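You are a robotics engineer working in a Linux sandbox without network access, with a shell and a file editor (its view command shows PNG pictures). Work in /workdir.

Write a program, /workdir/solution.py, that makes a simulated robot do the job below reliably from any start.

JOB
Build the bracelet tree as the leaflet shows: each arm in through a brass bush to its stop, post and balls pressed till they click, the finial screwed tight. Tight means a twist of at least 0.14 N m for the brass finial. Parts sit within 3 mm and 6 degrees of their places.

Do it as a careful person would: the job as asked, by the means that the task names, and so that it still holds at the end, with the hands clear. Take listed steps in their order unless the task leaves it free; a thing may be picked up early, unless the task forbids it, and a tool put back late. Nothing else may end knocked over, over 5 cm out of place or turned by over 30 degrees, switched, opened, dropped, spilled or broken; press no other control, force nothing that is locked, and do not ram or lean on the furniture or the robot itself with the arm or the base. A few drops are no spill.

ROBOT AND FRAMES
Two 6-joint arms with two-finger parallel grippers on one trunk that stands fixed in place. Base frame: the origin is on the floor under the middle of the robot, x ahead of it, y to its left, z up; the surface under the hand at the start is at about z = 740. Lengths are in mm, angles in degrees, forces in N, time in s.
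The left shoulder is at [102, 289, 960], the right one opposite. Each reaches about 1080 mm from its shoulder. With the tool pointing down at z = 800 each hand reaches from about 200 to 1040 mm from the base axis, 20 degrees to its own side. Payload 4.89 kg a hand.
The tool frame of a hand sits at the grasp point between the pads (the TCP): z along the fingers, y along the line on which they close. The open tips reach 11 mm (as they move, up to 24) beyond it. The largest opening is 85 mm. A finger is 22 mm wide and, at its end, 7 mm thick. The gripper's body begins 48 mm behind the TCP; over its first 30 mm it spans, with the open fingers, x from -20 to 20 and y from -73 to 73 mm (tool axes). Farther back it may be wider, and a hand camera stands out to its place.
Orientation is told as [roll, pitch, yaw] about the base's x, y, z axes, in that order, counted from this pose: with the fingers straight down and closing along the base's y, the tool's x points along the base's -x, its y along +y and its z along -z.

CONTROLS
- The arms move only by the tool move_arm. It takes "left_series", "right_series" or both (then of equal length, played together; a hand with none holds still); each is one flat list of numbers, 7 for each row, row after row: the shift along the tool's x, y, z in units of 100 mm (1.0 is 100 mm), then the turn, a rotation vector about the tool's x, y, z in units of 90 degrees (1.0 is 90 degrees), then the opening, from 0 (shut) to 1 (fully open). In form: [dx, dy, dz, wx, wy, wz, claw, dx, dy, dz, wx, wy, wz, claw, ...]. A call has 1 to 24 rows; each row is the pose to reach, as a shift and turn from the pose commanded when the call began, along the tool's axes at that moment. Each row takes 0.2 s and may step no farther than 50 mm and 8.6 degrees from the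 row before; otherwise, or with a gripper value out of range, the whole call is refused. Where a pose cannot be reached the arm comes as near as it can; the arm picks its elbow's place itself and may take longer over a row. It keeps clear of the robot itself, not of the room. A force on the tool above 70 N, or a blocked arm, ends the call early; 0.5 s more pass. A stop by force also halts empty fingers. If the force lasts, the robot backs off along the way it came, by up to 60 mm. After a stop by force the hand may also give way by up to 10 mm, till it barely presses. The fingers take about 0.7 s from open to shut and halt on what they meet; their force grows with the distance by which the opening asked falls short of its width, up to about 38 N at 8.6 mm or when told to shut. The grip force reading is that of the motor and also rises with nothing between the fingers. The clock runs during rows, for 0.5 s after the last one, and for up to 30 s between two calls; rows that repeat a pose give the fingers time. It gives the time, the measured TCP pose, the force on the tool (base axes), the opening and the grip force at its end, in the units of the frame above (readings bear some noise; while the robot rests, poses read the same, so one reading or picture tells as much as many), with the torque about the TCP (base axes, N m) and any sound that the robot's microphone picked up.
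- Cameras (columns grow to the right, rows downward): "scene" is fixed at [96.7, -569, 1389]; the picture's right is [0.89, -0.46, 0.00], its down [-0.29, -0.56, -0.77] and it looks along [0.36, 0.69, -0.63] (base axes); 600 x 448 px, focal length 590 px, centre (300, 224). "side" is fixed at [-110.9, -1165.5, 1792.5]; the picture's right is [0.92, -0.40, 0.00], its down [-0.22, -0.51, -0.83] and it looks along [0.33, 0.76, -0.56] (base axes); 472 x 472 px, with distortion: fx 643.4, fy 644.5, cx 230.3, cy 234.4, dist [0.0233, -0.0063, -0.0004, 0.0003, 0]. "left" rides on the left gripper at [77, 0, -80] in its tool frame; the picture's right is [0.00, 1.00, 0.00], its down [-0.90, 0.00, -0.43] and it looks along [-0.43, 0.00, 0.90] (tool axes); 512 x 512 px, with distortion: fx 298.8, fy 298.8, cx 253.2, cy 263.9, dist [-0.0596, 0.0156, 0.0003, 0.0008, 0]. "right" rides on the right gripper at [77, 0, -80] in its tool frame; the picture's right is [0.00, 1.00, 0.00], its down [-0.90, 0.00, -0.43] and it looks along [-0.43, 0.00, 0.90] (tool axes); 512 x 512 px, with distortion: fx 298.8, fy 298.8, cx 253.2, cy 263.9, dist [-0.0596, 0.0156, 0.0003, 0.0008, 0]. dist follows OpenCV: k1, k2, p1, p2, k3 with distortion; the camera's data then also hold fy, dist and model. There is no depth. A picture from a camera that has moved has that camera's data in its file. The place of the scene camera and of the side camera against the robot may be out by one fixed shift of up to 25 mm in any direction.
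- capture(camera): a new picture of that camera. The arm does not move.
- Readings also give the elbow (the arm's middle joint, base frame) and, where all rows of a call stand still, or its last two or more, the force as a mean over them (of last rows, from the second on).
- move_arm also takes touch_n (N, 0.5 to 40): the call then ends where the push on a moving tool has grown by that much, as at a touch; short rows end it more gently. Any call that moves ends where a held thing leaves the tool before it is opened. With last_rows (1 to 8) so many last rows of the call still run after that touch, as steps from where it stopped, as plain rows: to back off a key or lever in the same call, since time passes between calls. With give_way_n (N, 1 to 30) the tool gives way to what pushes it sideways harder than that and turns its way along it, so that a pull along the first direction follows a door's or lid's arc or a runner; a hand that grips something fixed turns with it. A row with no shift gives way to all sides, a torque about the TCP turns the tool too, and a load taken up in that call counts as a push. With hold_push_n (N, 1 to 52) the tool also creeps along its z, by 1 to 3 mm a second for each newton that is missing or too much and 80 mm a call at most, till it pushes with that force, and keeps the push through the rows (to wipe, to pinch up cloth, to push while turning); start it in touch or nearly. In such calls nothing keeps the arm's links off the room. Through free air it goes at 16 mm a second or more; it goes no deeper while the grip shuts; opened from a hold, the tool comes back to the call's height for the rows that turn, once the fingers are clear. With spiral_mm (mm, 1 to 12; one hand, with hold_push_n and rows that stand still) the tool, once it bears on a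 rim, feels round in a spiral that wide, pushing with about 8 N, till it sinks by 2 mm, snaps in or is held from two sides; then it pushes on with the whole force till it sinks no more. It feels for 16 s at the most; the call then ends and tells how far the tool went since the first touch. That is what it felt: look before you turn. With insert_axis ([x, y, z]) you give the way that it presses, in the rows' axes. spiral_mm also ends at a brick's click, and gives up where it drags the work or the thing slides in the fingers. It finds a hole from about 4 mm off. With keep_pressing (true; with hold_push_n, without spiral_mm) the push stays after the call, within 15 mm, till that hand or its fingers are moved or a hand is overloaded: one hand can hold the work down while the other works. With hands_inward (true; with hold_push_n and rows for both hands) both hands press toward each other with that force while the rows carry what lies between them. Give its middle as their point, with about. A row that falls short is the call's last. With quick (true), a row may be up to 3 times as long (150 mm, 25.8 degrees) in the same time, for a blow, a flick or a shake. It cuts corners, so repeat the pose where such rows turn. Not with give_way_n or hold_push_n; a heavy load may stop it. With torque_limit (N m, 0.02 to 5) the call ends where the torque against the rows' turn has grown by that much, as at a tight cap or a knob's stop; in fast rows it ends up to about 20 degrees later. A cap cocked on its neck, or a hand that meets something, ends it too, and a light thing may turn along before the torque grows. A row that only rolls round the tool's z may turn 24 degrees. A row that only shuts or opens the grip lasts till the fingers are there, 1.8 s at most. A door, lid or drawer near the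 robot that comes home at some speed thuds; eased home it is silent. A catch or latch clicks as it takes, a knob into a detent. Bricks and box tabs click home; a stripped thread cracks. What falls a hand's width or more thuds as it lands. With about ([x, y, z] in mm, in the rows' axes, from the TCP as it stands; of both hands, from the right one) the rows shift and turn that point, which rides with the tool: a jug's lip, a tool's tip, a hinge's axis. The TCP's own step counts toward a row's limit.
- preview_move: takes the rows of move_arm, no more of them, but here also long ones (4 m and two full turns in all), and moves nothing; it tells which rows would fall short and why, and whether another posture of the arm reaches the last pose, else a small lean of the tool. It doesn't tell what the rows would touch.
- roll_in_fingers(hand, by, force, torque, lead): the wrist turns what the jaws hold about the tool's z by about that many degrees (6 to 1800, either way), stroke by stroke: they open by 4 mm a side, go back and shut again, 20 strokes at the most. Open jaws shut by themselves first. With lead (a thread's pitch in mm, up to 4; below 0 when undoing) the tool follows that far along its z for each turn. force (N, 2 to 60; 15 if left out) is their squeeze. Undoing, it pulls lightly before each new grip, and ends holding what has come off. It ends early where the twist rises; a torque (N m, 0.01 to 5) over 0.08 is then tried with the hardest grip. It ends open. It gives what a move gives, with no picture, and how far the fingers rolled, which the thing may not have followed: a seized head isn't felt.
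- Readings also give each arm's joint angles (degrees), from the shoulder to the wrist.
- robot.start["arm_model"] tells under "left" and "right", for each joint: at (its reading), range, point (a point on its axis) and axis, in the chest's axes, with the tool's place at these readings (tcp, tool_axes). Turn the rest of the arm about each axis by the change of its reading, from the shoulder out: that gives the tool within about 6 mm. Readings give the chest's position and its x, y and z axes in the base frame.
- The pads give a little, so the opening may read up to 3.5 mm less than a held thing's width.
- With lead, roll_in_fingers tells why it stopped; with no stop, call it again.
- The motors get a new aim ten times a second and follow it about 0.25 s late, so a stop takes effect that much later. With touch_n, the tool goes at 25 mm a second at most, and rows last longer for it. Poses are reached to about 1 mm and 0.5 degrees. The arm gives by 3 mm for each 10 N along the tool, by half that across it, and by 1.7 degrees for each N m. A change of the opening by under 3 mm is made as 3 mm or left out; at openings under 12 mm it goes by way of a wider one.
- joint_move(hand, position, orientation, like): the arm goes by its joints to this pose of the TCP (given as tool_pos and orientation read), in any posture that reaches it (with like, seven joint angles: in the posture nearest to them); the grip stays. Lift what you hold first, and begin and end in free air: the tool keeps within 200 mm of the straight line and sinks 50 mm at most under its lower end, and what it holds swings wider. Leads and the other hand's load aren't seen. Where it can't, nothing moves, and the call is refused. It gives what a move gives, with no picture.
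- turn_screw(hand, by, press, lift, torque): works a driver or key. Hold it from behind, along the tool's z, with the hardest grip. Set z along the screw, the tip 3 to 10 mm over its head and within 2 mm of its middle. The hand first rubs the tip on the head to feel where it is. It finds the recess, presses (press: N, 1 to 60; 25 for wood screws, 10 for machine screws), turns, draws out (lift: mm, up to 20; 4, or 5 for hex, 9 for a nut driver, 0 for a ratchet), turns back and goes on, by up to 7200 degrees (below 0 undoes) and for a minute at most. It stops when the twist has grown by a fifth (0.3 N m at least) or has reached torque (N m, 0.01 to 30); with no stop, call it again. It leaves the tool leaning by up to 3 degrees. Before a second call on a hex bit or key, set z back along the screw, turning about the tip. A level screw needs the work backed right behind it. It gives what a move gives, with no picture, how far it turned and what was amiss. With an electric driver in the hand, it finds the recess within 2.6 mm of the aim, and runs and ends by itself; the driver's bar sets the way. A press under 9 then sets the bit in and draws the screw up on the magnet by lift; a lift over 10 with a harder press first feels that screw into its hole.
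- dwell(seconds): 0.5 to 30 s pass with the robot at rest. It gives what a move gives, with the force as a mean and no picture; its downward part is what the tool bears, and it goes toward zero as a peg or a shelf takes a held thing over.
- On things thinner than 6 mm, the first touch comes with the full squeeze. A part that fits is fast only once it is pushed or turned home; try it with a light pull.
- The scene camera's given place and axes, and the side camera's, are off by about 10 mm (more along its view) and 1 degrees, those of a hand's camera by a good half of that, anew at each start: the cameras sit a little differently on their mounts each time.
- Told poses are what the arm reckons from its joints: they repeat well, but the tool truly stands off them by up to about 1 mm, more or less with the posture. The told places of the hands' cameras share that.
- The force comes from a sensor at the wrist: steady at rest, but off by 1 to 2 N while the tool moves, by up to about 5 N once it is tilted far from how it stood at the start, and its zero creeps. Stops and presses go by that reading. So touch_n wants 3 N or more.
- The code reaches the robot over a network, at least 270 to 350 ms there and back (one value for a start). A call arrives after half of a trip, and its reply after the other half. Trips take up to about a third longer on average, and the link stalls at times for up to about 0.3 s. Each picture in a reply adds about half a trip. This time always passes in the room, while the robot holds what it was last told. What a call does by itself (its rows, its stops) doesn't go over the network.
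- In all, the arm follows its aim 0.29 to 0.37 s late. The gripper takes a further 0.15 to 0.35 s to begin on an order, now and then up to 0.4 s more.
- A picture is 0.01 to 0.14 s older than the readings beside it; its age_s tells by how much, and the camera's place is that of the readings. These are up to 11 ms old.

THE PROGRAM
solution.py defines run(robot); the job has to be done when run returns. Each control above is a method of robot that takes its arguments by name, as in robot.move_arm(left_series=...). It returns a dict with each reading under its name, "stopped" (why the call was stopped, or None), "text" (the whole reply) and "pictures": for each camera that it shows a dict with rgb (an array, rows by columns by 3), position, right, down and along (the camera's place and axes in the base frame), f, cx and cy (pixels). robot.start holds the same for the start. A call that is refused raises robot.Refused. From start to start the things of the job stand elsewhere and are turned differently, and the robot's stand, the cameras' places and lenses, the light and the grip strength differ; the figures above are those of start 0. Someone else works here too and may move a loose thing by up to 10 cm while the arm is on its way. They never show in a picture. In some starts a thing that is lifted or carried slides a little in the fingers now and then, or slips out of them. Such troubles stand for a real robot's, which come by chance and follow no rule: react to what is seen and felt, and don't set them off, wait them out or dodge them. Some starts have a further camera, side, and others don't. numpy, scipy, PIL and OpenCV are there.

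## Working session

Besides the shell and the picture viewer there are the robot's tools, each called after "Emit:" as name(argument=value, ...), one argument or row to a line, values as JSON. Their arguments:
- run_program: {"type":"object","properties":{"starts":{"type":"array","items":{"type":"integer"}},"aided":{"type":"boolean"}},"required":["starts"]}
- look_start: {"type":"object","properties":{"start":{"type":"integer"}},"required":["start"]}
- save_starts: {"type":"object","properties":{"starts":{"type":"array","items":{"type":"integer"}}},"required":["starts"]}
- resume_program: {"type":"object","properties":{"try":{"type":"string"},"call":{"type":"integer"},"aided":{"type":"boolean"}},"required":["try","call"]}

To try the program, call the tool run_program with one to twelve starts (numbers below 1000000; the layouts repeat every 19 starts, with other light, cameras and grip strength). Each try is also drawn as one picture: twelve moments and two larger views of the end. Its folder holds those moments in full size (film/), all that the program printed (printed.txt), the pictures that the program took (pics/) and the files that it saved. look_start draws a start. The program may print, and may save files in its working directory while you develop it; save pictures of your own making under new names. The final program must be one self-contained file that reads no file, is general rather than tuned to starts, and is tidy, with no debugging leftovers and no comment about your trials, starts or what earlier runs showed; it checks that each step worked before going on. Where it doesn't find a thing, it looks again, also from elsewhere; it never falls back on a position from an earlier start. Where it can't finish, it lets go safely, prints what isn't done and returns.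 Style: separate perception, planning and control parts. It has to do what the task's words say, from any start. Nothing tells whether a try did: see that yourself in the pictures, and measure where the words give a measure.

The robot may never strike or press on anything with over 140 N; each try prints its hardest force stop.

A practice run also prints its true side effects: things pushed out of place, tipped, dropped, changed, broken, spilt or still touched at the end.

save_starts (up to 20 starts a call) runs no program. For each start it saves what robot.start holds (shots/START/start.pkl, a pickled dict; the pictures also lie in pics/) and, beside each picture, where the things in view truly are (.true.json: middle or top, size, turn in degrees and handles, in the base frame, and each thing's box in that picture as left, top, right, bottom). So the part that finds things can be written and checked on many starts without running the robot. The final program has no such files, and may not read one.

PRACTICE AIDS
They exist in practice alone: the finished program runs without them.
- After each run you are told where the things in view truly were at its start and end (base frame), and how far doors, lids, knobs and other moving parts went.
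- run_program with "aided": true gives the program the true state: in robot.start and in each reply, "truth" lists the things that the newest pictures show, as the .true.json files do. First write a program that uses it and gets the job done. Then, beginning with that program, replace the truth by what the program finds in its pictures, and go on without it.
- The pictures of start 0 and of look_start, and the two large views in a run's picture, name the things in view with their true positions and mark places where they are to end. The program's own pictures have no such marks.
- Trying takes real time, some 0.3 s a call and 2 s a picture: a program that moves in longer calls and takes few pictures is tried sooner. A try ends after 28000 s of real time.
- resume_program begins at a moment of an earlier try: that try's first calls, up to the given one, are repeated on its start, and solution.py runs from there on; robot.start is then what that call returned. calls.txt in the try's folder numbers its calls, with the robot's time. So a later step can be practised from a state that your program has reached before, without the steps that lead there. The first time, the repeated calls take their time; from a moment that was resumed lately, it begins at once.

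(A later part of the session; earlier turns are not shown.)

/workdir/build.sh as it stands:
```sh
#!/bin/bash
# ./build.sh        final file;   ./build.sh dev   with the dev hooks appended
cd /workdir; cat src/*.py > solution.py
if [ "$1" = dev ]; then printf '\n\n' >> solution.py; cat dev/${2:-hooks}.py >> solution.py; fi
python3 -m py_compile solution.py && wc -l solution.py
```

```bash
cd /workdir && cat src/65_sight.py src/70_job.py
```

```text
# ----------------------------------------------------------------------------------------------
# Looking: moves that serve perception
# ----------------------------------------------------------------------------------------------

KIT = {FOOT: 1, POST: 1, ARM: 5, COLLAR: 1, FINIAL: 1, BALL: 5}
UNSEEN_WALLS = (box((1010, 0, 1000), (400, 3000, 2000)) + box((0, 755, 1000), (3000, 400, 2000))
                + box((0, -755, 1000), (3000, 400, 2000)))
STANDING = [4, 4, 0.7, 0.3, 0.3, 3]


def stood_up(at, pivot):
    """A pose on the foot's top, set upright about its pivot."""
    level = upright(Z * (TABLE + FOOT_HEIGHT), azimuth_of(at[:3, 0]))
    return shifted(level, (place(at, pivot) - place(level, pivot)) * (1, 1, 0))


class Sight:
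    """Keeps what the world knows up to date, by taking the hands' cameras where they see it."""

    def __init__(self, world, motion):
        self.world, self.motion = world, motion
        self.room, self.leaflet, self.random = None, Solids(), np.random.default_rng(0)

    def look_from(self, hand, tools):
        views = []
        for tool in tools:
            self.motion.travel(hand, tool)
            views.append(hand.look())
        return views

    def sweep(self, choose_poses):
        """Each hand in turn looks from some poses. Returns the views of each."""
        views = []
        for hand in self.world.limbs:
            self.motion.park(self.world.other(hand))
            views.append(self.look_from(hand, choose_poses(self.world.planner(hand), hand)))
        return views

    def survey(self):
        """Calibrates the cameras, and finds the walls, the leaflet, the parts and the rest."""
        world = self.world
        world.parts, world.room, world.litter_height = [], UNSEEN_WALLS, 285
        for hand in world.limbs:
            hand.shift(Z * max(1120 - hand.position[2], 0))
            hand.shift(X * min(560 - hand.position[0], 0))
        far = self.sweep(survey_poses)
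        for views in far:
            balance_colours(views)
        points = np.concatenate([calibrate(views) for views in far])
        self.room = Room(sum(far, []))
        foot = Finder(self.room.views, self.room.low, self.room.high, Solids()).find(FOOT, 1, Solids())
        if not foot:
            raise Setback("the foot isn't seen")
        centre = foot[0].pose[:3, 3]
        leaflet = find_leaflet(points[norm(points - centre) < 560])
        if leaflet is None:
            raise Setback("the leaflet isn't seen")
        world.room, world.litter_height = self.room.walls() + leaflet_solids(leaflet), 230
        near = self.sweep(lambda planner, hand: calibration_poses(planner, hand, leaflet))
        points = np.concatenate([calibrate(a + b) for a, b in zip(far, near)])
        self.leaflet = leaflet_solids(find_leaflet(points[norm(points - leaflet[:3, 3]) < 320]))
        self.room = Room(sum(far + near, []))
        finder = self._finder(self.room.views, centre, 680)
        for shape, count in KIT.items():
            fits = finder.find(shape, count, world.part_solids())
            world.parts += [Part(shape, fit.pose) for fit in fits]
        self.furnish()
        for shape, count in KIT.items():
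            if len(world.loose(shape)) < count:
                self.search(shape, count, [part.position for part in world.parts])
                self.furnish()

    def furnish(self):
        known = self.world.part_solids() + self.leaflet
        self.world.room = self.room.walls() + self.leaflet + self.room.clutter(known)
        self.world.litter_height = 35

    def _finder(self, views, centre, reach):
        mounted = union(part.solids for part in self.world.parts if part.carrier is not None)
        return Finder(views, np.maximum(self.room.low - 20, centre[:2] - reach),
                      np.minimum(self.room.high, centre[:2] + reach), self.leaflet + mounted)

    def search(self, shape, count, centres):
        """Looks around one place after another till it knows where so many loose parts lie."""
        world, visited, found = self.world, [], []
        others = world.part_solids(world.loose(shape))
        for centre in centres:
            if any(norm((centre - other)[:2]) < 150 for other in visited):
                continue
            visited.append(centre)
            hand = min(world.limbs, key=lambda limb: norm(limb.kinematics.base - centre)
                       + 300 * bool(limb.load))
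            self.motion.park(world.other(hand))
            hand.withdraw()
            if not hand.load:
                hand.set_opening(FULL_OPENING)
            views = self.look_from(hand, overhead_poses(world.planner(hand), centre))
            if views:
                taken = others + union(shape.solids.at(at) for at in found)
                found += [fit.pose for fit in self._finder(views, centre, 260).find(
                    shape, count - len(found), taken)]
            if len(found) == count:
                break
        else:
            raise Setback(f"{count - len(found)} of the {shape.name}s not found")
        world.parts += [Part(shape, None) for _ in range(count - len(world.loose(shape)))]
        for part, at in zip(world.loose(shape), found):
            part.pose, part.astray = at, False

    def find_again(self, part):
        """Finds a loose part that isn't where it was, and the loose ones like it."""
        alike = self.world.loose(part.shape)
        places = level_grid(self.room.low + 130, self.room.high, 260, TABLE).reshape(-1, 3)
        places = sorted(places, key=lambda point: norm(point - part.position))[:8]
        self.search(part.shape, len(alike), [part.position, *(p.position for p in alike), *places])

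    def glance(self, hand, part):
        """Measures a resting part from where the hand is. False if it isn't seen there."""
        views, resting = [hand.look()], RESTING[part.shape]
        subject = self.world.subject(part, resting.doubt)
        fit, = measure([subject], views)
        if part.shape is POST:
            fit = likeliest(POST, [fit.pose @ turn for turn in resting.variants], resting.doubt,
                            subject.others, views)
        if fit.good:
            part.pose = fit.pose
        return fit.good

    def watch(self, hand, subjects, known=(), tools=None):
        """Takes the two views of the subjects that tell most."""
        hand.withdraw()
        if not hand.load:
            hand.set_opening(FULL_OPENING)
        planner = self.world.planner(hand)
        if tools is None:
            target = np.mean([(s.pose @ s.hinge)[:3, 3] for s in subjects], 0)
            tools = poses_around(planner, target)
            if len(tools) < 12:
                tools += poses_around(planner, target, (320, 400))
        if len(tools) < 2:
            raise Setback(f"the {hand.name} hand has no place to look from")
        pair = telling_pair(hand, self.world.other(hand), tools, subjects, known, self.random)
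        return self.look_from(hand, in_travel_order(planner, hand.joints, pair))

    def locate(self, target, pivot, views, focus=120.0, subjects=()):
        """Measures the foot or the standing post, and other subjects against it. Returns their
        fits."""
        subjects = [self.world.subject(target, STANDING, pivot, focus), *subjects]
        fit, *fits = measure(subjects, views, 1.0 if len(views) > 1 else 0.01)
        if not fit.good:
            target.astray = True
            raise Setback(f"the {target.shape.name} isn't seen where it stood")
        target.pose = stood_up(fit.pose, pivot)
        for other, subject in zip(fits, subjects[1:]):
            if not other.good:
                raise Setback(f"the {subject.shape.name} isn't seen where it should be")
            other.pose = target.pose @ inverse(fit.pose) @ other.pose
        return fits

    def relate(self, hand, target, target_pivot, pivot):
        """Measures the held part and its target in the same pictures, with both cameras."""
        world, part, watcher = self.world, hand.load, self.world.other(hand)
        subject = world.subject(part, [4, 4, 4, 3, 3, 3 if part.shape.period else 0], pivot, 30)
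        views = [hand.look()]
        views += self.watch(watcher, [world.subject(target, STANDING, target_pivot, 30), subject], views)
        self.motion.park(watcher)
        part.pose = self.locate(target, target_pivot, views, 30, [subject])[0].pose

    def arm_subject(self, arm, end, focus):
        """An arm in the post, to be measured most closely at that place along it."""
        return self.world.subject(arm, [2.5, 2.5, 5, 2, 2, 0], Z * end, focus)


# ----------------------------------------------------------------------------------------------
# The job
# ----------------------------------------------------------------------------------------------

TRIES = 5
TIGHT = 0.2


class Assembly:
    """The steps of the leaflet. Each can be begun again after a setback."""

    def __init__(self, robot):
        self.link = Link(robot)
        self.hands = self.link.hands
        self.world = World(self.hands)
        self.motion = Motion(self.world)
        self.sight = Sight(self.world, self.motion)
        self.foot = self.post = self.arm_hand = self.ball_hand = None
        self.arms, self.balls = {}, {}

    def steps(self):
        """Pairs of what a step achieves and the call that does it, in the leaflet's order."""
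        steps = [("parts found", self.find_parts), ("post pressed into the foot", self.fit_post),
                 ("collar on the post", self.fit_collar)]
        for index in range(5):
            steps.append((f"arm {index + 1} in its bush", functools.partial(self.fit_arm, index)))
        for index in (3, 4, 0, 1, 2):
            steps.append((f"ball on arm {index + 1}", functools.partial(self.fit_ball, index)))
        return steps + [("finial screwed tight", self.fit_finial),
                        ("arms checked at their stops", self.check_arms)]

    def attempt(self, step):
        for remaining in reversed(range(TRIES)):
            try:
                self.recover()
                return step()
            except Setback as setback:
                print(f"setback: {setback}")
                if not remaining:
                    raise

    def recover(self):
        """Frees both hands from whatever a failed try left them at."""
        for hand in sorted(self.hands, key=lambda hand: not hand.load):
            if hand.way_out and not hand.load and hand.claw == 0 and hand.opening > 3:
                hand.ease_off()
                hand.set_opening(min(hand.opening + 16, FULL_OPENING))
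            hand.withdraw()

    @property
    def tree(self):
        def stands_on_post(part):
            return isinstance(part, Part) and (part is self.post or stands_on_post(part.carrier))

        return [self.post] + [part for part in self.world.parts if stands_on_post(part.carrier)]

    def find_parts(self):
        self.sight.survey()
        loose = self.world.loose
        self.foot, self.post = loose(FOOT)[0], loose(POST)[0]
        arms_left = loose(ARM)[0].position[1] > loose(BALL)[0].position[1]
        self.arm_hand, self.ball_hand = self.hands[::1 if arms_left else -1]

    def take(self, shape, hands, seats=(), rise=0.0, target=None):
        """Has a part of that shape in one of the hands, which it returns."""
        for hand in hands:
            if hand.load and hand.load.shape is shape:
                return hand
        for _ in range(5):
            for part in self.world.loose(shape):
                if part.astray:
                    self.sight.find_again(part)
            parts = sorted(self.world.loose(shape), key=lambda p: norm(p.position - self.foot.position))
            part, hand, planned = choose_grasp(self.world, hands, parts, seats, rise, target)
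            self.motion.park(self.world.other(hand))
            hand.withdraw()
            hand.set_opening(OPENING[shape])
            self.motion.travel(hand, shifted(planned, Z * HOVER))
            part.astray = not self.sight.glance(hand, part)
            grasp = min(grasps(part), key=lambda tool: separation(tool, planned)[1])
            if not part.astray and separation(grasp, planned)[0] < 12:
                self.pick(hand, part, grasp)
                return hand
        raise Setback(f"the {shape.name} isn't where it is looked for")

    def pick(self, hand, part, grasp):
        hand.way_out = [shifted(grasp, Z * HOVER)]
        hand.glide(shifted(grasp, Z * 45))
        if not hand.glide(grasp, 5, touch_n=7) and hand.position[2] > grasp[2, 3] + 3:
            raise Setback(f"the fingers met something above the {part.shape.name}")
        hand.settle(grasp)
        part.astray = True
        hand.hold(part)
        part.astray = False
        hand.shift(Z * 16, 5)
        hand.withdraw()

    def tool_at(self, hand, seat, away=ORIGIN):
        """The tool pose that puts the held part at a seat, or that far from it."""
        return shifted(nearest_seat(seat, hand.load), away) @ inverse(hand.load.offset)

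    def line_up(self, hand, target, seat, away, target_pivot, pivot):
        """Holds the part in line with a seat, given in the target's frame, and that far from it.
        Returns the tool pose that seats it."""
        self.motion.park(self.world.other(hand))
        goal = shifted(target.pose @ seat, away) @ inverse(hand.load.offset)
        for _ in range(3):
            self.motion.travel(hand, goal)
            self.sight.relate(hand, target, target_pivot, pivot)
            goal = self.tool_at(hand, target.pose @ seat, away)
            distance, angle = separation(hand.pose, goal)
            if distance < 7 and angle < 3.5:
                hand.way_out = [goal]
                return shifted(goal, -away)
        raise Setback(f"the {hand.load.shape.name} doesn't come in line")

    def best_seat(self, hand, target, seats, rise, liking=lambda seat: 0):
        planner = self.world.close_planner(hand, OPENING[hand.load.shape], [hand.load, target])
        eases = [seat_ease(planner, hand.load.offset, target.pose @ seat, rise) for seat in seats]
        if max(eases) < 2:
            raise Setback(f"the {hand.load.shape.name}'s place is out of reach")
        return max(zip(eases, seats), key=lambda pair: min(pair[0], 25) + liking(pair[1]))[1]

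    def leave(self, hand, carrier, distance=70):
        """Lets go of a seated part and draws the hand back."""
        hand.ease_off()
        hand.way_out = [backed(hand.aim, distance)]
        hand.let_go(carrier)
        hand.withdraw()

    def fit_post(self):
        foot, post = self.foot, self.post
        if foot.astray:
            self.sight.find_again(foot)
        seats = [upright(ORIGIN, angle) for angle in (0, 90, 180, 270)]
        rise = TENON_LENGTH + 24
        hand = self.take(POST, self.hands, [foot.pose @ seat for seat in seats], rise)
        side = self.arm_hand.kinematics.side
        seat = self.best_seat(hand, foot, seats, rise, lambda seat: 6 * side * (foot.pose @ seat)[1, 0])
        home = self.line_up(hand, foot, seat, Z * rise, ORIGIN, -Z * TENON_LENGTH / 2)
        hand.settle(shifted(home, Z * (TENON_LENGTH + 4)))
        clicks = self.link.clicks
        hand.feed(-Z, 12, 2, 5)
        if hand.position[2] - home[2, 3] > TENON_LENGTH - 4:
            raise Setback("the tenon met the rim of the socket")
        hand.feed(-Z, 44, 2, 60)
        if self.link.clicks == clicks:
            raise Setback("the post didn't click")
        post.pose = nearest_seat(foot.pose, post)
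        self.leave(hand, None)
        post.pose = nearest_seat(foot.pose, post)
        foot.attach(post)

    def fit_collar(self):
        post, top = self.post, POST_HEIGHT
        seats = [upright(ORIGIN, angle) for angle in (0, 90, 180, 270)]
        rise = top + STUD_LENGTH + 16
        hand = self.take(COLLAR, self.hands, [post.pose @ seat for seat in seats], rise, post)
        collar, seat = hand.load, self.best_seat(hand, post, seats, rise)
        home = self.line_up(hand, post, seat, Z * rise, Z * top, ORIGIN)
        hand.settle(shifted(home, Z * (top + 4)))
        if hand.feed(-Z, 14, 2, 4) > 4:
            raise Setback("the collar met the top of the post")
        if hand.slide(shifted(home, Z * 4), 5):
            hand.feed(-Z, 8, 1.5, 2.5)
        if hand.position[2] - home[2, 3] > 2.5:
            raise Setback("the collar sticks on the post")
        self.leave(hand, post)
        collar.pose = nearest_seat(post.pose, collar)

    def turn_tree(self, turn):
        """Turns the tree on the table by the top of its post."""
        post = self.post
        for share in [turn / 2] * 2 if abs(turn) > 130 else [turn]:
            hand, side, lean = choose_turning_grasp(self.world, self.tree, share)
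            self.motion.park(self.world.other(hand))
            hand.withdraw()
            hand.set_opening(52)
            self.motion.travel(hand, shifted(turning(post.pose, side, lean), Z * HOVER))
            self.sight.locate(post, Z * POST_HEIGHT, [hand.look()])
            grasp = turning(post.pose, side, lean)
            hand.way_out = [shifted(grasp, Z * HOVER)]
            hand.glide(shifted(grasp, Z * 35))
            if not hand.glide(grasp, 5, touch_n=6):
                raise Setback("the fingers met something at the top of the post")
            hand.settle(grasp)
            hand.clamp(POST_SIDE)
            start, hold = post.pose, inverse(hand.pose) @ post.pose
            held = inverse(start) @ hand.aim
            angles = np.linspace(0, share, 2 + int(abs(share) / 2.5))
            hand.follow([start @ upright(ORIGIN, angle) @ held for angle in [*angles, share]])
            post.pose = stood_up(hand.pose @ hold, Z * POST_HEIGHT)
            hand.way_out = [shifted(hand.pose, Z * HOVER)]
            hand.ease_off()
            hand.set_opening(52)
            hand.withdraw()

    def face(self, index, ball_hand=None):
        """Sets the tree for work at the holes of one of the post's faces."""
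        holes = [hole for hole in HOLES if hole[0] is HOLES[index][0]]
        turn = choose_bearing(self.world, self.tree, holes, self.arm_hand, ball_hand)
        if abs(turn) > 4:
            self.turn_tree(turn)

    def fit_arm(self, index):
        if index not in self.arms:
            if not self.arm_hand.load:
                self.face(index)
            self.insert_arm(index)
        self.push_home(index)

    def insert_arm(self, index):
        post, (normal, height) = self.post, HOLES[index]
        hand = self.take(ARM, [self.arm_hand])
        seat = hole_seat(HOLES[index])
        way = (post.pose @ seat)[:3, 2]
        seat = inverse(post.pose) @ pose(place(post.pose, Z * height), axes(
            way, leaning(azimuth_of(way), 0) @ hand.load.offset[:3, 0]))
        outside = PIN_TIP + POST_SIDE / 2
        home = self.line_up(hand, post, seat, -way * (outside + 18),
                            Z * height + normal * POST_SIDE / 2, Z * SHOULDER)
        way = (post.pose @ seat)[:3, 2]
        hand.way_out = [shifted(home, -way * (outside + 25))]
        hand.settle(shifted(home, -way * (outside + 3)))
        if hand.feed(way, 20, 2.5, 3) > 3:
            raise Setback("the arm met the rim of its bush")
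        if not hand.slide(shifted(home, -way * (outside - ARM_DEPTH)), 3):
            raise Setback("the arm sticks in its bush")
        self.arms[index] = hand.load
        hand.way_out = [shifted(hand.aim, 38 * Z - 8 * way), shifted(hand.aim, 45 * Z - 50 * way)]
        hand.let_go(post)

    def push_home(self, index):
        """Pushes an arm by its knob till its ring meets the bush."""
        hand, arm = self.arm_hand, self.arms[index]
        seat = self.post.pose @ hole_seat(HOLES[index])
        way = seat[:3, 2]
        out = max((seat[:3, 3] - arm.position) @ way, 0)
        home = pushing(place(seat, KNOB * Z) - 3 * Z, way)
        self.motion.park(self.world.other(hand))
        hand.withdraw()
        hand.set_opening(0)
        self.motion.travel(hand, shifted(home, -way * (out + 22)))
        hand.way_out = [shifted(home, -way * 35)]
        if hand.glide(shifted(home, -way * 4), 3, touch_n=4):
            hand.feed(way, 9, 1.1, 1.8)
        if (home[:3, 3] - hand.position) @ way > 4:
            arm.pose = shifted(nearest_seat(seat, arm), hand.position - home[:3, 3])
            raise Setback("an arm doesn't go to its stop")
        arm.pose = nearest_seat(seat, arm)
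        hand.withdraw()

    def fit_ball(self, index):
        holder, presser, arm = self.arm_hand, self.ball_hand, self.arms[index]
        if not presser.load:
            self.face(index, presser)
        ball = self.take(BALL, [presser]).load
        self.hold_knob(index)
        seat = arm.pose
        way = -seat[:3, 2]
        before = shifted(pressing(seat), -way * 40)
        self.motion.travel(presser, before)
        subject = self.sight.arm_subject(arm, PIN_TIP, 40)
        tools = poses_beside(self.world.planner(presser), before)
        views = self.sight.watch(presser, [subject], tools=tools)
        fit, = measure([subject], views)
        if not fit.good:
            raise Setback("the arm's pin isn't seen")
        arm.pose = fit.pose
        self.motion.travel(presser, shifted(pressing(arm.pose), -way * 32))
        fit, = measure([self.world.subject(ball, [3, 3, 3, 0, 0, 0])], [presser.look()])
        if not fit.good:
            raise Setback("the ball isn't seen in the hand")
        ball.pose = fit.pose
        place_on_pin = arm.pose @ pose(Z * PIN_TIP, rotation(180 * Y))
        way = place_on_pin[:3, 2]
        home = self.tool_at(presser, place_on_pin)
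        presser.way_out = [shifted(home, -way * 45)]
        presser.settle(shifted(home, -way * 13))
        presser.feed(way, 9, 1.5, 2.5)
        if (home[:3, 3] - presser.position) @ way > 6:
            raise Setback("the ball met the pin off its hole")
        if not press_together(holder, presser, way, 22):
            raise Setback("the ball didn't click")
        self.balls[index] = ball
        presser.let_go(arm)
        ball.pose = nearest_seat(arm.pose @ pose(Z * PIN_TIP, rotation(180 * Y)), ball)
        presser.withdraw()
        holder.feed(-way, 8, 1.0, 2)
        holder.ease_off()
        arm.attach(self.post)
        arm.pose = nearest_seat(self.post.pose @ hole_seat(HOLES[index]), arm)
        holder.set_opening(44)
        holder.withdraw()

    def hold_knob(self, index):
        """Grips an arm by its knob and holds it level, a little short of its stop."""
        hand, post, arm = self.arm_hand, self.post, self.arms[index]
        hole = HOLES[index]
        hand.withdraw()
        hand.set_opening(44)
        way = (post.pose @ hole_seat(hole))[:3, 2]
        self.motion.travel(hand, backed(clamping(place(arm.pose, KNOB * Z), way), 60))
        subjects = [self.sight.arm_subject(arm, KNOB, 60)]
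        arm.pose = self.sight.locate(post, Z * hole[1], [hand.look()], subjects=subjects)[0].pose
        seat = post.pose @ hole_seat(hole)
        way, knob, level = seat[:3, 2], place(arm.pose, KNOB * Z), place(seat, (KNOB - 3) * Z)
        grasp = clamping(knob, way)
        hand.way_out = [backed(grasp, 60)]
        if not hand.glide(grasp, 5, touch_n=6):
            raise Setback("the fingers met something at the knob")
        hand.clamp(2 * KNOB_RADIUS)
        hand.settle(clamping(level, way))
        arm.pose = shifted(nearest_seat(seat, arm), -3 * way)

    def fit_finial(self):
        post, top = self.post, Z * POST_HEIGHT
        seats = [pose(top, rotation(Z * angle)) for angle in range(0, 360, 20)]
        rise = STUD_LENGTH + 16
        hand = self.take(FINIAL, self.hands, [post.pose @ seat for seat in seats], rise, post)
        finial = hand.load

        def roll(seat):
            joints = hand.kinematics.inverse(post.pose @ seat @ inverse(finial.offset))
            return 180 if joints is None else abs(joints[5])

        seat = self.best_seat(hand, post, seats, rise, lambda seat: -roll(seat) / 10)
        home = self.line_up(hand, post, seat, Z * rise, top, ORIGIN)
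        hand.settle(shifted(home, Z * (STUD_LENGTH + 2)))
        if hand.feed(-Z, 8, 1, 3) < 3:
            raise Setback("the finial didn't meet the stud")
        hand.load = None
        finial.attach(post)
        for _ in range(4):
            reply = self.link.call("roll_in_fingers", hand=hand.name, by=1080, force=20, torque=TIGHT,
                                   lead=THREAD_LEAD)
            hand.aim, hand.claw = hand.pose, hand.opening / FULL_OPENING
            if reply["stopped"]:
                break
        finial.pose = post.pose @ seat
        hand.way_out = [shifted(hand.pose, Z * 60)]
        hand.withdraw()

    def check_arms(self):
        for hand in self.hands:
            self.motion.park(hand)


def run(robot):
    assembly = Assembly(robot)
    steps = assembly.steps()
    try:
        while steps:
            assembly.attempt(steps[0][1])
            steps.pop(0)
    except Setback:
        print("not done:", "; ".join(name for name, _ in steps))
```

```bash
cd /workdir && cat dev/hooks.py dev/ed.py dev/lib.py dev/show.py
```

```text
import pickle, time, sys, os, traceback
from PIL import Image, ImageDraw
np.set_printoptions(precision=2,suppress=True,linewidth=200)
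G=globals(); ST=dict(n=0,t=0,truth=[],fit=0)
LOG=open('log.txt','w')
_p=print
def log(*a): _p(f"[{ST['n']} {ST['t']:.0f}s]",*a,file=LOG,flush=True)
class Pk(pickle.Pickler):
    def persistent_id(s,o):
        if isinstance(o,Shape): return ('g',o.name.upper())
        if isinstance(o,type) and G.get(o.__name__) is o and o.__module__==Solids.__module__: return ('g',o.__name__)
        if o is ST.get('robot'): return ('robot',)
class Upk(pickle.Unpickler):
    def persistent_load(s,p): return ST.get('robot') if p[0]=='robot' else G[p[1]]
def save(o,f):
    with open(f,'wb') as h: Pk(h).dump(o)
def restore(f): return Upk(open(f,'rb')).load()
_call=Link.call
def call(self,control,**a):
    r=_call(self,control,**a); ST['n']+=1; ST['t']=r.get('time',ST['t'])
    if control=='capture':
        T=r.get('truth') or []
        ST['truth']=T['things'] if isinstance(T,dict) else T
    elif control=='preview_move':
        if 'short' in r['text']: log('PREVIEW',r['text'])
    else:
        who=[h for h in self.hands if h.name+'_series' in a or a.get('hand')==h.name]
        log('   ',control if control!='move_arm' else 'mv',{k:(len(v)//7 if 'series' in k else v) for k,v in a.items()},*[f"{h.position} F{h.force} o{h.opening:.1f} q{h.joints.round()}" for h in who],(r.get('stopped') or '').replace('; the commanded pose is now the measured one',''),r.get('heard') or '',r['text'][-300:] if control=='roll_in_fingers' and 0 else '')
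    return r
Link.call=call
BBOX={'foot':(0,0,-15),'post':(0,0,123),'collar':(0,0,8),'arm':(0,0,-5.8),'ball':(0,0,-1),'finial':(0,0,17)}
def terr(shape,at):
    c=place(at,BBOX[shape.name]); T=[t for t in ST['truth'] if t['name'].split()[-1]==shape.name or t['name'].split()[0]==shape.name]
    if not T: return ''
    t=min(T,key=lambda t:norm(c-t['centre'])); return f"err {c-t['centre']} yaw {t.get('yaw')} tilt {t.get('tilt')}"
def overlay(view,s,p,others,size=420):
    e=Edges(s,p,view,others); px=e.pixels
    lo,hi=(np.maximum(px.min(0)-25,0).astype(int),np.minimum(px.max(0)+25,view.camera.size).astype(int)) if len(px) else (np.array([0,0]),view.camera.size)
    k=min(6,size/max(hi-lo))
    im=Image.fromarray(view.rgb[lo[1]:hi[1],lo[0]:hi[0]]).resize(tuple(((hi-lo)*k).astype(int)),Image.BICUBIC); d=ImageDraw.Draw(im)
    if len(px):
        o,w=_pick(*e.search(view,2),np.zeros(len(px)),1.2)
        for q,ww in zip((px+.5-lo)*k,w): d.ellipse([q[0]-1,q[1]-1,q[0]+1,q[1]+1],fill=(0,255,255) if ww>.3 else (255,0,255))
    return im.rotate(180)
_measure=measure
def measure(subjects,views,slack=0.01):
    F=_measure(subjects,views,slack); ST['fit']+=1
    name=f"fit_{ST['n']:04d}_{ST['fit']:03d}_{'_'.join(s.shape.name for s in subjects)}"
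    for s,f in zip(subjects,F):
        d=inverse(s.pose@s.hinge)@f.pose@s.hinge
        log('FIT',name[4:12],s.shape.name,f"s{f.support:.2f} n{f.count} moved {(f.pose@s.hinge)[:3,3]-(s.pose@s.hinge)[:3,3]} turn {rotation_vector(d[:3,:3])}",terr(s.shape,f.pose))
    save((subjects,views,F,slack),name+'.pkl')
    return F
_attempt=Assembly.attempt
def run(robot):
    ST['robot']=robot; t0=time.time(); done=0
    if os.path.exists('/workdir/resume.txt'):
        assembly,done,n=restore(open('/workdir/resume.txt').read().strip()); ST['n']=n
        for h in assembly.hands: h.read(robot.start)
    else: assembly=Assembly(robot)
    stop=int(open('/workdir/stop.txt').read()) if os.path.exists('/workdir/stop.txt') else 99
    def pr(*a): log(*a); _p(f"[{ST['n']}]",*a)
    G['print']=pr
    steps=assembly.steps()
    try:
        for k in range(done,min(len(steps),stop)):
            log('STEP',k,steps[k][0]); save((assembly,k,ST['n']),f"ck_{k:02d}_{ST['n']}.pkl")
            assembly.attempt(steps[k][1])
        save((assembly,k+1,ST['n']),f"ck_{k+1:02d}_{ST['n']}.pkl")
    except Setback as e:
        pr('FAILED at',k,steps[k][0]); log(traceback.format_exc()); save((assembly,k,ST['n']),f"fail_{k:02d}_{ST['n']}.pkl")
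    except Exception:
        pr(traceback.format_exc()); save((assembly,k,ST['n']),f"fail_{k:02d}_{ST['n']}.pkl")
    _p('calls',ST['n'],'sim',ST['t'],'real',round(time.time()-t0),'cpu',round(time.process_time()))
def sub(f,a,b,n=1):
    f=[g for g in __import__('glob').glob('/workdir/src/*.py')+__import__('glob').glob('/workdir/dev/*.py') if f in g.split('/')[-1]][0]
    s=open(f).read(); assert a in s,(f,a); open(f,'w').write(s.replace(a,b) if n==0 else s.replace(a,b,n))
def cut(f,a,b,new):
    f=[g for g in __import__('glob').glob('/workdir/src/*.py')+__import__('glob').glob('/workdir/dev/*.py') if f in g.split('/')[-1]][0]
    s=open(f).read(); i=s.index(a); j=s.index(b,i+1) if b else len(s); open(f,'w').write(s[:i]+new+s[j:])
import glob,os,sys
os.chdir('/workdir/v')
for _f in sorted(glob.glob('/workdir/src/*.py'))+['/workdir/dev/hooks.py']: exec(compile(open(_f).read(),_f,'exec'))
os.chdir("/workdir"); measure=_measure
def sheet(ims,out='v/a.png',W=1500):
    x=y=h=0;P=[]
    for i in ims:
        if x+i.width>W: x=0;y+=h;h=0
        P.append((x,y));x+=i.width;h=max(h,i.height)
    S=Image.new('RGB',(W,y+h))
    for i,p in zip(ims,P): S.paste(i,p)
    S.save(out)
def bias(shape,at,views,others=Solids()):
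    B={}
    for v in views:
        e=Edges(shape,at,v,others)
        if not len(e.points): continue
        o,w=_pick(*e.search(v,4),np.zeros(len(e.points)),2.0)
        for i,oo,ww,g in zip(e.index,o,w,norm(e.gradient)):
            B.setdefault(int(i),[]).append(oo/g if ww>.3 else np.nan)
    return {i:(len(b),round(float(np.mean(np.isfinite(b))),2),round(float(np.nanmedian(b)),2),round(float(np.nanstd(b)),2)) for i,b in sorted(B.items()) if np.isfinite(b).any()}
exec(open('/workdir/dev/lib.py').read())
ims=[]; refit='-r' in sys.argv; size=int(os.environ.get('S',480))
for a in sys.argv[1:]:
  for f in sorted(glob.glob('runs/'+a+'*.pkl')):
    S,V,F,slack=restore(f)
    if refit: F=measure(S,V,slack)
    for s,fit in zip(S,F):
        print(f,s.shape.name,round(fit.support,2),fit.count,fit.pose[:3,3],bias(s.shape,fit.pose,V,s.others))
        ims+=[overlay(v,s.shape,fit.pose,s.others,size) for v in V]
sheet(ims)
```

```bash
cd /workdir && ./build.sh dev && ls resume.txt stop.txt 2>&1
```

```text
2227 solution.py
ls: cannot access 'resume.txt': No such file or directory
ls: cannot access 'stop.txt': No such file or directory
```

Emit:
run_program(
  starts=[0,4,12,15],
  aided=true,
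)

```text
start 0: the program ran to its end; ended at 191 s after 113 calls; force stops 0; side effects: none; picture: runs/018_start0/film.png
truly, at the start (base frame, mm): weighted tree foot middle [568.0, 107.0, 755.0], turned 10.0 degrees; square collar middle [387.0, 165.0, 748.0], turned -68.0 degrees; cross arm middle [381.0, 460.0, 765.0], turned -94.0 degrees; cross arm middle [378.0, 418.0, 765.0], turned -94.0 degrees; cross arm middle [375.0, 377.0, 765.0], turned -94.0 degrees; cross arm middle [372.0, 336.0, 765.0], turned -94.0 degrees; cross arm middle [369.0, 293.0, 765.0], turned -94.0 degrees; tree post middle [355.0, -37.0, 755.0], turned -93.0 degrees; end ball middle [259.0, -121.0, 758.0], turned -99.0 degrees; end ball middle [249.0, -180.0, 758.0], turned -99.0 degrees; end ball middle [323.0, -131.0, 758.0], turned -99.0 degrees; end ball middle [313.0, -191.0, 758.0], turned -99.0 degrees; end ball middle [387.0, -142.0, 758.0], turned -99.0 degrees; brass finial middle [377.0, -201.0, 765.0], turned -99.0 degrees; arm rest board middle [381.0, 377.0, 752.0], turned -94.0 degrees; leaflet middle [767.0, 174.0, 873.0], turned -90.0 degrees
truly, at the end (base frame, mm): weighted tree foot middle [568.0, 107.0, 755.0], turned 10.0 degrees; square collar middle [387.0, 165.0, 748.0], turned -68.0 degrees; cross arm middle [381.0, 460.0, 765.0], turned -94.0 degrees; cross arm middle [378.0, 418.0, 765.0], turned -94.0 degrees; cross arm middle [375.0, 377.0, 765.0], turned -94.0 degrees; cross arm middle [372.0, 336.0, 765.0], turned -94.0 degrees; cross arm middle [369.0, 293.0, 765.0], turned -94.0 degrees; tree post middle [355.0, -37.0, 755.0], turned -93.0 degrees; end ball middle [259.0, -121.0, 758.0], turned -99.0 degrees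; end ball middle [249.0, -180.0, 758.0], turned -99.0 degrees; end ball middle [323.0, -131.0, 758.0], turned -99.0 degrees; end ball middle [313.0, -191.0, 758.0], turned -99.0 degrees; end ball middle [387.0, -142.0, 758.0], turned -99.0 degrees; brass finial middle [377.0, -201.0, 765.0], turned -99.0 degrees; blue plug middle [444.0, -382.0, 747.0], turned -90.0 degrees; salt lamp middle [574.0, -411.0, 835.0], turned -90.0 degrees
[95] setback: no free way for the right hand
[101] setback: no free way for the left hand
[105] setback: no free way for the left hand
[109] setback: no free way for the left hand
[113] setback: no free way for the left hand
[113] FAILED at 0 parts found
calls 113 sim 190.7 real 182 cpu 18

start 4: the program ran to its end; ended at 310 s after 182 calls; force stops 0; side effects: tree collar is still touched; picture: runs/018_start4/film.png
truly, at the start (base frame, mm): weighted tree foot middle [541.0, -3.0, 755.0], turned -60.0 degrees; square collar middle [295.0, 95.0, 748.0], turned -96.0 degrees; cross arm middle [477.0, 316.0, 765.0], turned -64.0 degrees; cross arm middle [495.0, 278.0, 765.0], turned -64.0 degrees; cross arm middle [513.0, 240.0, 765.0], turned -64.0 degrees; cross arm middle [531.0, 203.0, 765.0], turned -64.0 degrees; cross arm middle [550.0, 165.0, 765.0], turned -64.0 degrees; tree post middle [457.0, -198.0, 755.0], turned -97.0 degrees; end ball middle [441.0, -360.0, 758.0], turned -64.0 degrees; end ball middle [467.0, -414.0, 758.0], turned -64.0 degrees; end ball middle [499.0, -331.0, 758.0], turned -64.0 degrees; end ball middle [525.0, -385.0, 758.0], turned -64.0 degrees; end ball middle [557.0, -302.0, 758.0], turned -64.0 degrees; brass finial middle [584.0, -356.0, 765.0], turned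 -64.0 degrees; knob board middle [512.0, -358.0, 747.0], turned -64.0 degrees; leaflet middle [789.0, 91.0, 873.0], turned -81.0 degrees
truly, at the end (base frame, mm): weighted tree foot middle [541.0, -3.0, 755.0], turned -60.0 degrees; square collar middle [295.0, 96.0, 823.0], turned -95.0 degrees; cross arm middle [477.0, 316.0, 765.0], turned -64.0 degrees; cross arm middle [495.0, 278.0, 765.0], turned -64.0 degrees; cross arm middle [513.0, 240.0, 765.0], turned -64.0 degrees; cross arm middle [531.0, 203.0, 765.0], turned -64.0 degrees; cross arm middle [550.0, 165.0, 765.0], turned -64.0 degrees; tree post middle [541.0, -3.0, 893.0], turned 30.0 degrees; end ball middle [441.0, -360.0, 758.0], turned -64.0 degrees; end ball middle [467.0, -414.0, 758.0], turned -64.0 degrees; end ball middle [499.0, -331.0, 758.0], turned -64.0 degrees; end ball middle [525.0, -385.0, 758.0], turned -64.0 degrees; end ball middle [557.0, -302.0, 758.0], turned -64.0 degrees; brass finial middle [584.0, -356.0, 765.0], turned -64.0 degrees; arm rest board middle [519.0, 244.0, 752.0], turned -64.0 degrees
[150] setback: no free way for the left hand
[167] setback: no free way for the right hand
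[172] setback: no free way for the right hand
[177] setback: no free way for the right hand
[182] setback: no free way for the right hand
[182] FAILED at 2 collar on the post
calls 182 sim 292.9 real 371 cpu 39

start 12: the program ran to its end; ended at 1875 s after 891 calls; force stops 0; side effects: none; picture: runs/018_start12/film.png
truly, at the start (base frame, mm): weighted tree foot middle [497.0, -56.0, 755.0], turned 21.0 degrees; square collar middle [357.0, -17.0, 748.0], turned 36.0 degrees; cross arm middle [549.0, 296.0, 765.0], turned -95.0 degrees; cross arm middle [545.0, 254.0, 765.0], turned -95.0 degrees; cross arm middle [542.0, 212.0, 765.0], turned -95.0 degrees; cross arm middle [538.0, 171.0, 765.0], turned -95.0 degrees; cross arm middle [534.0, 128.0, 765.0], turned -95.0 degrees; tree post middle [418.0, -257.0, 755.0], turned -77.0 degrees; end ball middle [378.0, -365.0, 758.0], turned -103.0 degrees; end ball middle [365.0, -423.0, 758.0], turned -103.0 degrees; end ball middle [442.0, -379.0, 758.0], turned -103.0 degrees; end ball middle [428.0, -438.0, 758.0], turned -103.0 degrees; end ball middle [505.0, -394.0, 758.0], turned -103.0 degrees; brass finial middle [491.0, -453.0, 765.0], turned -103.0 degrees; arm rest board middle [548.0, 212.0, 752.0], turned -95.0 degrees; salt lamp middle [624.0, -611.0, 835.0], turned -90.0 degrees
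truly, at the end (base frame, mm): weighted tree foot middle [494.0, -54.0, 755.0], turned -103.0 degrees; square collar middle [494.0, -54.0, 778.0], turned -103.0 degrees; cross arm middle [486.0, -52.0, 959.0], turned -103.0 degrees; cross arm middle [482.0, -51.0, 879.0], turned -103.0 degrees; cross arm middle [496.0, -48.0, 999.0], turned 167.0 degrees; cross arm middle [495.0, -48.0, 919.0], turned 167.0 degrees; cross arm middle [495.0, -48.0, 839.0], turned 167.0 degrees; tree post middle [494.0, -54.0, 893.0], turned -103.0 degrees; end ball middle [573.0, -72.0, 959.0], turned 77.0 degrees; end ball middle [475.0, -134.0, 999.0], turned -13.0 degrees; end ball middle [569.0, -71.0, 879.0], turned 77.0 degrees; end ball middle [475.0, -134.0, 919.0], turned -13.0 degrees; end ball middle [475.0, -134.0, 839.0], turned -13.0 degrees; brass finial middle [494.0, -54.0, 1042.0], turned -60.0 degrees; blue lead middle [361.0, -640.0, 743.0]
calls 891 sim 1874.7 real 2868 cpu 64

start 15: the program ran to its end; ended at 307 s after 183 calls; force stops 0; side effects: tree collar is still touched; picture: runs/018_start15/film.png
truly, at the start (base frame, mm): weighted tree foot middle [320.0, 30.0, 755.0], turned 18.0 degrees; square collar middle [549.0, -23.0, 748.0], turned -106.0 degrees; cross arm middle [365.0, 370.0, 765.0], turned -122.0 degrees; cross arm middle [343.0, 335.0, 765.0], turned -122.0 degrees; cross arm middle [320.0, 299.0, 765.0], turned -122.0 degrees; cross arm middle [299.0, 265.0, 765.0], turned -122.0 degrees; cross arm middle [276.0, 228.0, 765.0], turned -122.0 degrees; tree post middle [350.0, -118.0, 755.0], turned -94.0 degrees; end ball middle [254.0, -216.0, 758.0], turned -102.0 degrees; end ball middle [242.0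, -275.0, 758.0], turned -102.0 degrees; end ball middle [317.0, -229.0, 758.0], turned -102.0 degrees; end ball middle [305.0, -288.0, 758.0], turned -102.0 degrees; end ball middle [381.0, -243.0, 758.0], turned -102.0 degrees; brass finial middle [369.0, -301.0, 765.0], turned -102.0 degrees; leaflet middle [730.0, -58.0, 873.0], turned -79.0 degrees; knob board middle [311.0, -259.0, 747.0], turned -102.0 degrees
truly, at the end (base frame, mm): weighted tree foot middle [320.0, 30.0, 755.0], turned 18.0 degrees; square collar middle [549.0, -23.0, 822.0], turned -106.0 degrees; cross arm middle [365.0, 370.0, 765.0], turned -122.0 degrees; cross arm middle [343.0, 335.0, 765.0], turned -122.0 degrees; cross arm middle [320.0, 299.0, 765.0], turned -122.0 degrees; cross arm middle [299.0, 265.0, 765.0], turned -122.0 degrees; cross arm middle [276.0, 228.0, 765.0], turned -122.0 degrees; tree post middle [320.0, 30.0, 893.0], turned 18.0 degrees; end ball middle [254.0, -216.0, 758.0], turned -102.0 degrees; end ball middle [242.0, -275.0, 758.0], turned -102.0 degrees; end ball middle [317.0, -229.0, 758.0], turned -102.0 degrees; end ball middle [305.0, -288.0, 758.0], turned -102.0 degrees; end ball middle [381.0, -243.0, 758.0], turned -102.0 degrees; brass finial middle [369.0, -301.0, 765.0], turned -102.0 degrees; leaflet middle [730.0, -58.0, 873.0], turned -79.0 degrees; knob board middle [311.0, -259.0, 747.0], turned -102.0 degrees
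[163] setback: no free way for the left hand
[168] setback: no free way for the left hand
[173] setback: no free way for the left hand
[178] setback: no free way for the left hand
[183] setback: no free way for the left hand
[183] FAILED at 2 collar on the post
calls 183 sim 281.8 real 364 cpu 40
```

View /workdir/runs/018_start12/film.png

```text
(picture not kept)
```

```bash
cd /workdir; grep -c PREVIEW runs/018_*/log.txt; for s in 0 4 15; do echo == $s; grep PREVIEW runs/018_start$s/log.txt | cut -c1-420 | head -6; done; grep STEP runs/018_start12/log.txt
```

```text
runs/018_start0/log.txt:1
runs/018_start12/log.txt:0
runs/018_start15/log.txt:25
runs/018_start4/log.txt:21
== 0
[95 151s] PREVIEW right hand would fall short: row 15 (row 15: joint 6 at its end (1 is at the shoulder); short by 1.0 mm and 44.0 degrees; another posture of the arm reaches the last pose)
== 4
[150 264s] PREVIEW left hand would fall short: row 17 (row 17: joint 6 at its end (1 is at the shoulder); short by 3.0 mm and 23.0 degrees; another posture of the arm reaches the last pose)
[163 293s] PREVIEW right hand would fall short: row 17, 18, 19, 20, 21, 22, 23, 24 (row 17: joint 3 at its end (1 is at the shoulder); short by 4.0 mm and 171.0 degrees; another posture of the arm reaches the last pose)
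[164 293s] PREVIEW right hand would fall short: row 12, 13, 14, 15, 16, 17 (row 12: joint 6 at its end (1 is at the shoulder); short by 5.0 mm and 155.0 degrees; another posture of the arm reaches the last pose)
[165 293s] PREVIEW right hand would fall short: row 11, 12, 13, 14, 15, 16, 17 (row 11: joint 6 at its end (1 is at the shoulder); short by 14.0 mm and 151.0 degrees; another posture of the arm reaches the last pose)
[166 293s] PREVIEW right hand would fall short: row 17, 18, 19, 20, 21, 22, 23, 24 (row 17: joint 6 at its end (1 is at the shoulder); short by 11.0 mm and 146.0 degrees; another posture of the arm reaches the last pose)
[167 293s] PREVIEW right hand would fall short: row 12, 13, 14, 15, 16, 17 (row 12: joint 3 at its end (1 is at the shoulder); short by 4.0 mm and 158.0 degrees; another posture of the arm reaches the last pose)
== 15
[159 282s] PREVIEW left hand would fall short: row 17, 18, 19, 20, 21, 22, 23 (row 17: joint 6 at its end (1 is at the shoulder); short by 8.0 mm and 103.0 degrees; another posture of the arm reaches the last pose)
[160 282s] PREVIEW left hand would fall short: row 16, 17, 18, 19, 20, 21, 22 (row 16: joint 6 at its end (1 is at the shoulder); short by 10.0 mm and 98.0 degrees; another posture of the arm reaches the last pose)
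[161 282s] PREVIEW left hand would fall short: row 17, 18, 19, 20, 21, 22, 23 (row 17: joint 6 at its end (1 is at the shoulder); short by 8.0 mm and 88.0 degrees; another posture of the arm reaches the last pose)
[162 282s] PREVIEW left hand would fall short: row 17, 18, 19, 20, 21, 22 (row 17: joint 6 at its end (1 is at the shoulder); short by 7.0 mm and 92.0 degrees; another posture of the arm reaches the last pose)
[163 282s] PREVIEW left hand would fall short: row 11, 12, 13, 14, 15, 16, 17 (row 11: joint 6 at its end (1 is at the shoulder); short by 11.0 mm and 95.0 degrees; another posture of the arm reaches the last pose)
[164 282s] PREVIEW left hand would fall short: row 17, 18, 19, 20, 21, 22 (row 17: joint 6 at its end (1 is at the shoulder); short by 4.0 mm and 100.0 degrees; another posture of the arm reaches the last pose)
[0 0s] STEP 0 parts found
[95 150s] STEP 1 post pressed into the foot
[142 260s] STEP 2 collar on the post
[192 362s] STEP 3 arm 1 in its bush
[266 528s] STEP 4 arm 2 in its bush
[322 647s] STEP 5 arm 3 in its bush
[380 760s] STEP 6 arm 4 in its bush
[455 921s] STEP 7 arm 5 in its bush
[509 1036s] STEP 8 ball on arm 4
[575 1150s] STEP 9 ball on arm 5
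[639 1260s] STEP 10 ball on arm 1
[718 1404s] STEP 11 ball on arm 2
[780 1510s] STEP 12 ball on arm 3
[847 1624s] STEP 13 finial screwed tight
[889 1869s] STEP 14 arms checked at their stops
```

```bash
cd /workdir && tail -42 runs/018_start0/log.txt | cut -c1-260
```

```text
[97 155s]     mv {'left_series': 2} [ 330.5  559.8 1169.5] F[ 1.1 -0.5  0.3] o85.0 q[-53. -30. 107.  78.  90. -53.]   
[98 157s]     mv {'right_series': 4} [ 662.6  166.3 1119.4] F[ 0.3 -0.2 -0.4] o85.0 q[ 42.  47.  34.  93. 116. -52.]   
[99 159s]     mv {'right_series': 6} [ 559.1  166.  1119.3] F[ 0.6 -0.3  0.2] o85.0 q[ 48.  35.  54.  98. 117. -46.]   
[101 165s]     mv {'right_series': 24} [ 360.4 -329.7 1169.8] F[0.  0.  0.4] o85.0 q[ -9. -28. 107.  79.  90.  -9.]   
[101 165s] setback: no free way for the left hand
[102 170s]     mv {'left_series': 2} [ 330.5  559.8 1169.5] F[1.  0.4 0.1] o85.0 q[-53. -30. 107.  78.  90. -53.]   
[103 171s]     mv {'left_series': 2} [ 330.5  559.8 1169.5] F[1.  0.6 0. ] o85.0 q[-53. -30. 107.  78.  90. -53.]   
[104 172s]     mv {'right_series': 2} [ 360.4 -329.7 1169.8] F[ 0.1 -0.2  0.4] o85.0 q[ -9. -28. 107.  79.  90.  -9.]   
[105 174s]     mv {'right_series': 2} [ 360.4 -329.7 1169.9] F[-0.2 -0.1  0.5] o85.0 q[ -9. -28. 107.  79.  90.  -9.]   
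[105 174s] setback: no free way for the left hand
[106 178s]     mv {'left_series': 2} [ 330.5  559.8 1169.5] F[1.2 0.3 0.2] o85.0 q[-53. -30. 107.  78.  90. -53.]   
[107 180s]     mv {'left_series': 2} [ 330.5  559.8 1169.5] F[1.2 0.4 0.1] o85.0 q[-53. -30. 107.  78.  90. -53.]   
[108 181s]     mv {'right_series': 2} [ 360.4 -329.7 1169.9] F[ 0.  -0.1  0.4] o85.0 q[ -9. -28. 107.  79.  90.  -9.]   
[109 182s]     mv {'right_series': 2} [ 360.4 -329.6 1169.9] F[0.1 0.  0.2] o85.0 q[ -9. -28. 107.  79.  90.  -9.]   
[109 182s] setback: no free way for the left hand
[110 186s]     mv {'left_series': 2} [ 330.5  559.8 1169.5] F[1.  0.3 0.1] o85.0 q[-53. -30. 107.  78.  90. -53.]   
[111 188s]     mv {'left_series': 2} [ 330.5  559.8 1169.5] F[1.1 0.5 0. ] o85.0 q[-53. -30. 107.  78.  90. -53.]   
[112 189s]     mv {'right_series': 2} [ 360.4 -329.7 1169.8] F[0.2 0.  0.2] o85.0 q[ -9. -28. 107.  79.  90.  -9.]   
[113 191s]     mv {'right_series': 2} [ 360.4 -329.7 1169.9] F[0.1 0.1 0.4] o85.0 q[ -9. -28. 107.  79.  90.  -9.]   
[113 191s] setback: no free way for the left hand
[113 191s] FAILED at 0 parts found
[113 191s] Traceback (most recent call last):
  File "solution.py", line 2221, in run
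    assembly.attempt(steps[k][1])
    ~~~~~~~~~~~~~~~~^^^^^^^^^^^^^
  File "solution.py", line 1830, in attempt
    return step()
  File "solution.py", line 1852, in find_parts
    self.sight.survey()
    ~~~~~~~~~~~~~~~~~^^
  File "solution.py", line 1667, in survey
    far = self.sweep(survey_poses)
  File "solution.py", line 1657, in sweep
    views.append(self.look_from(hand, choose_poses(self.world.planner(hand), hand)))
                 ~~~~~~~~~~~~~~^^^^^^^^^^^^^^^^^^^^^^^^^^^^^^^^^^^^^^^^^^^^^^^^^^^^
  File "solution.py", line 1648, in look_from
    self.motion.travel(hand, tool)
    ~~~~~~~~~~~~~~~~~~^^^^^^^^^^^^
  File "solution.py", line 1600, in travel
    raise Setback(f"no free way for the {hand.name} hand")
<run_path>.Setback: no free way for the left hand
```

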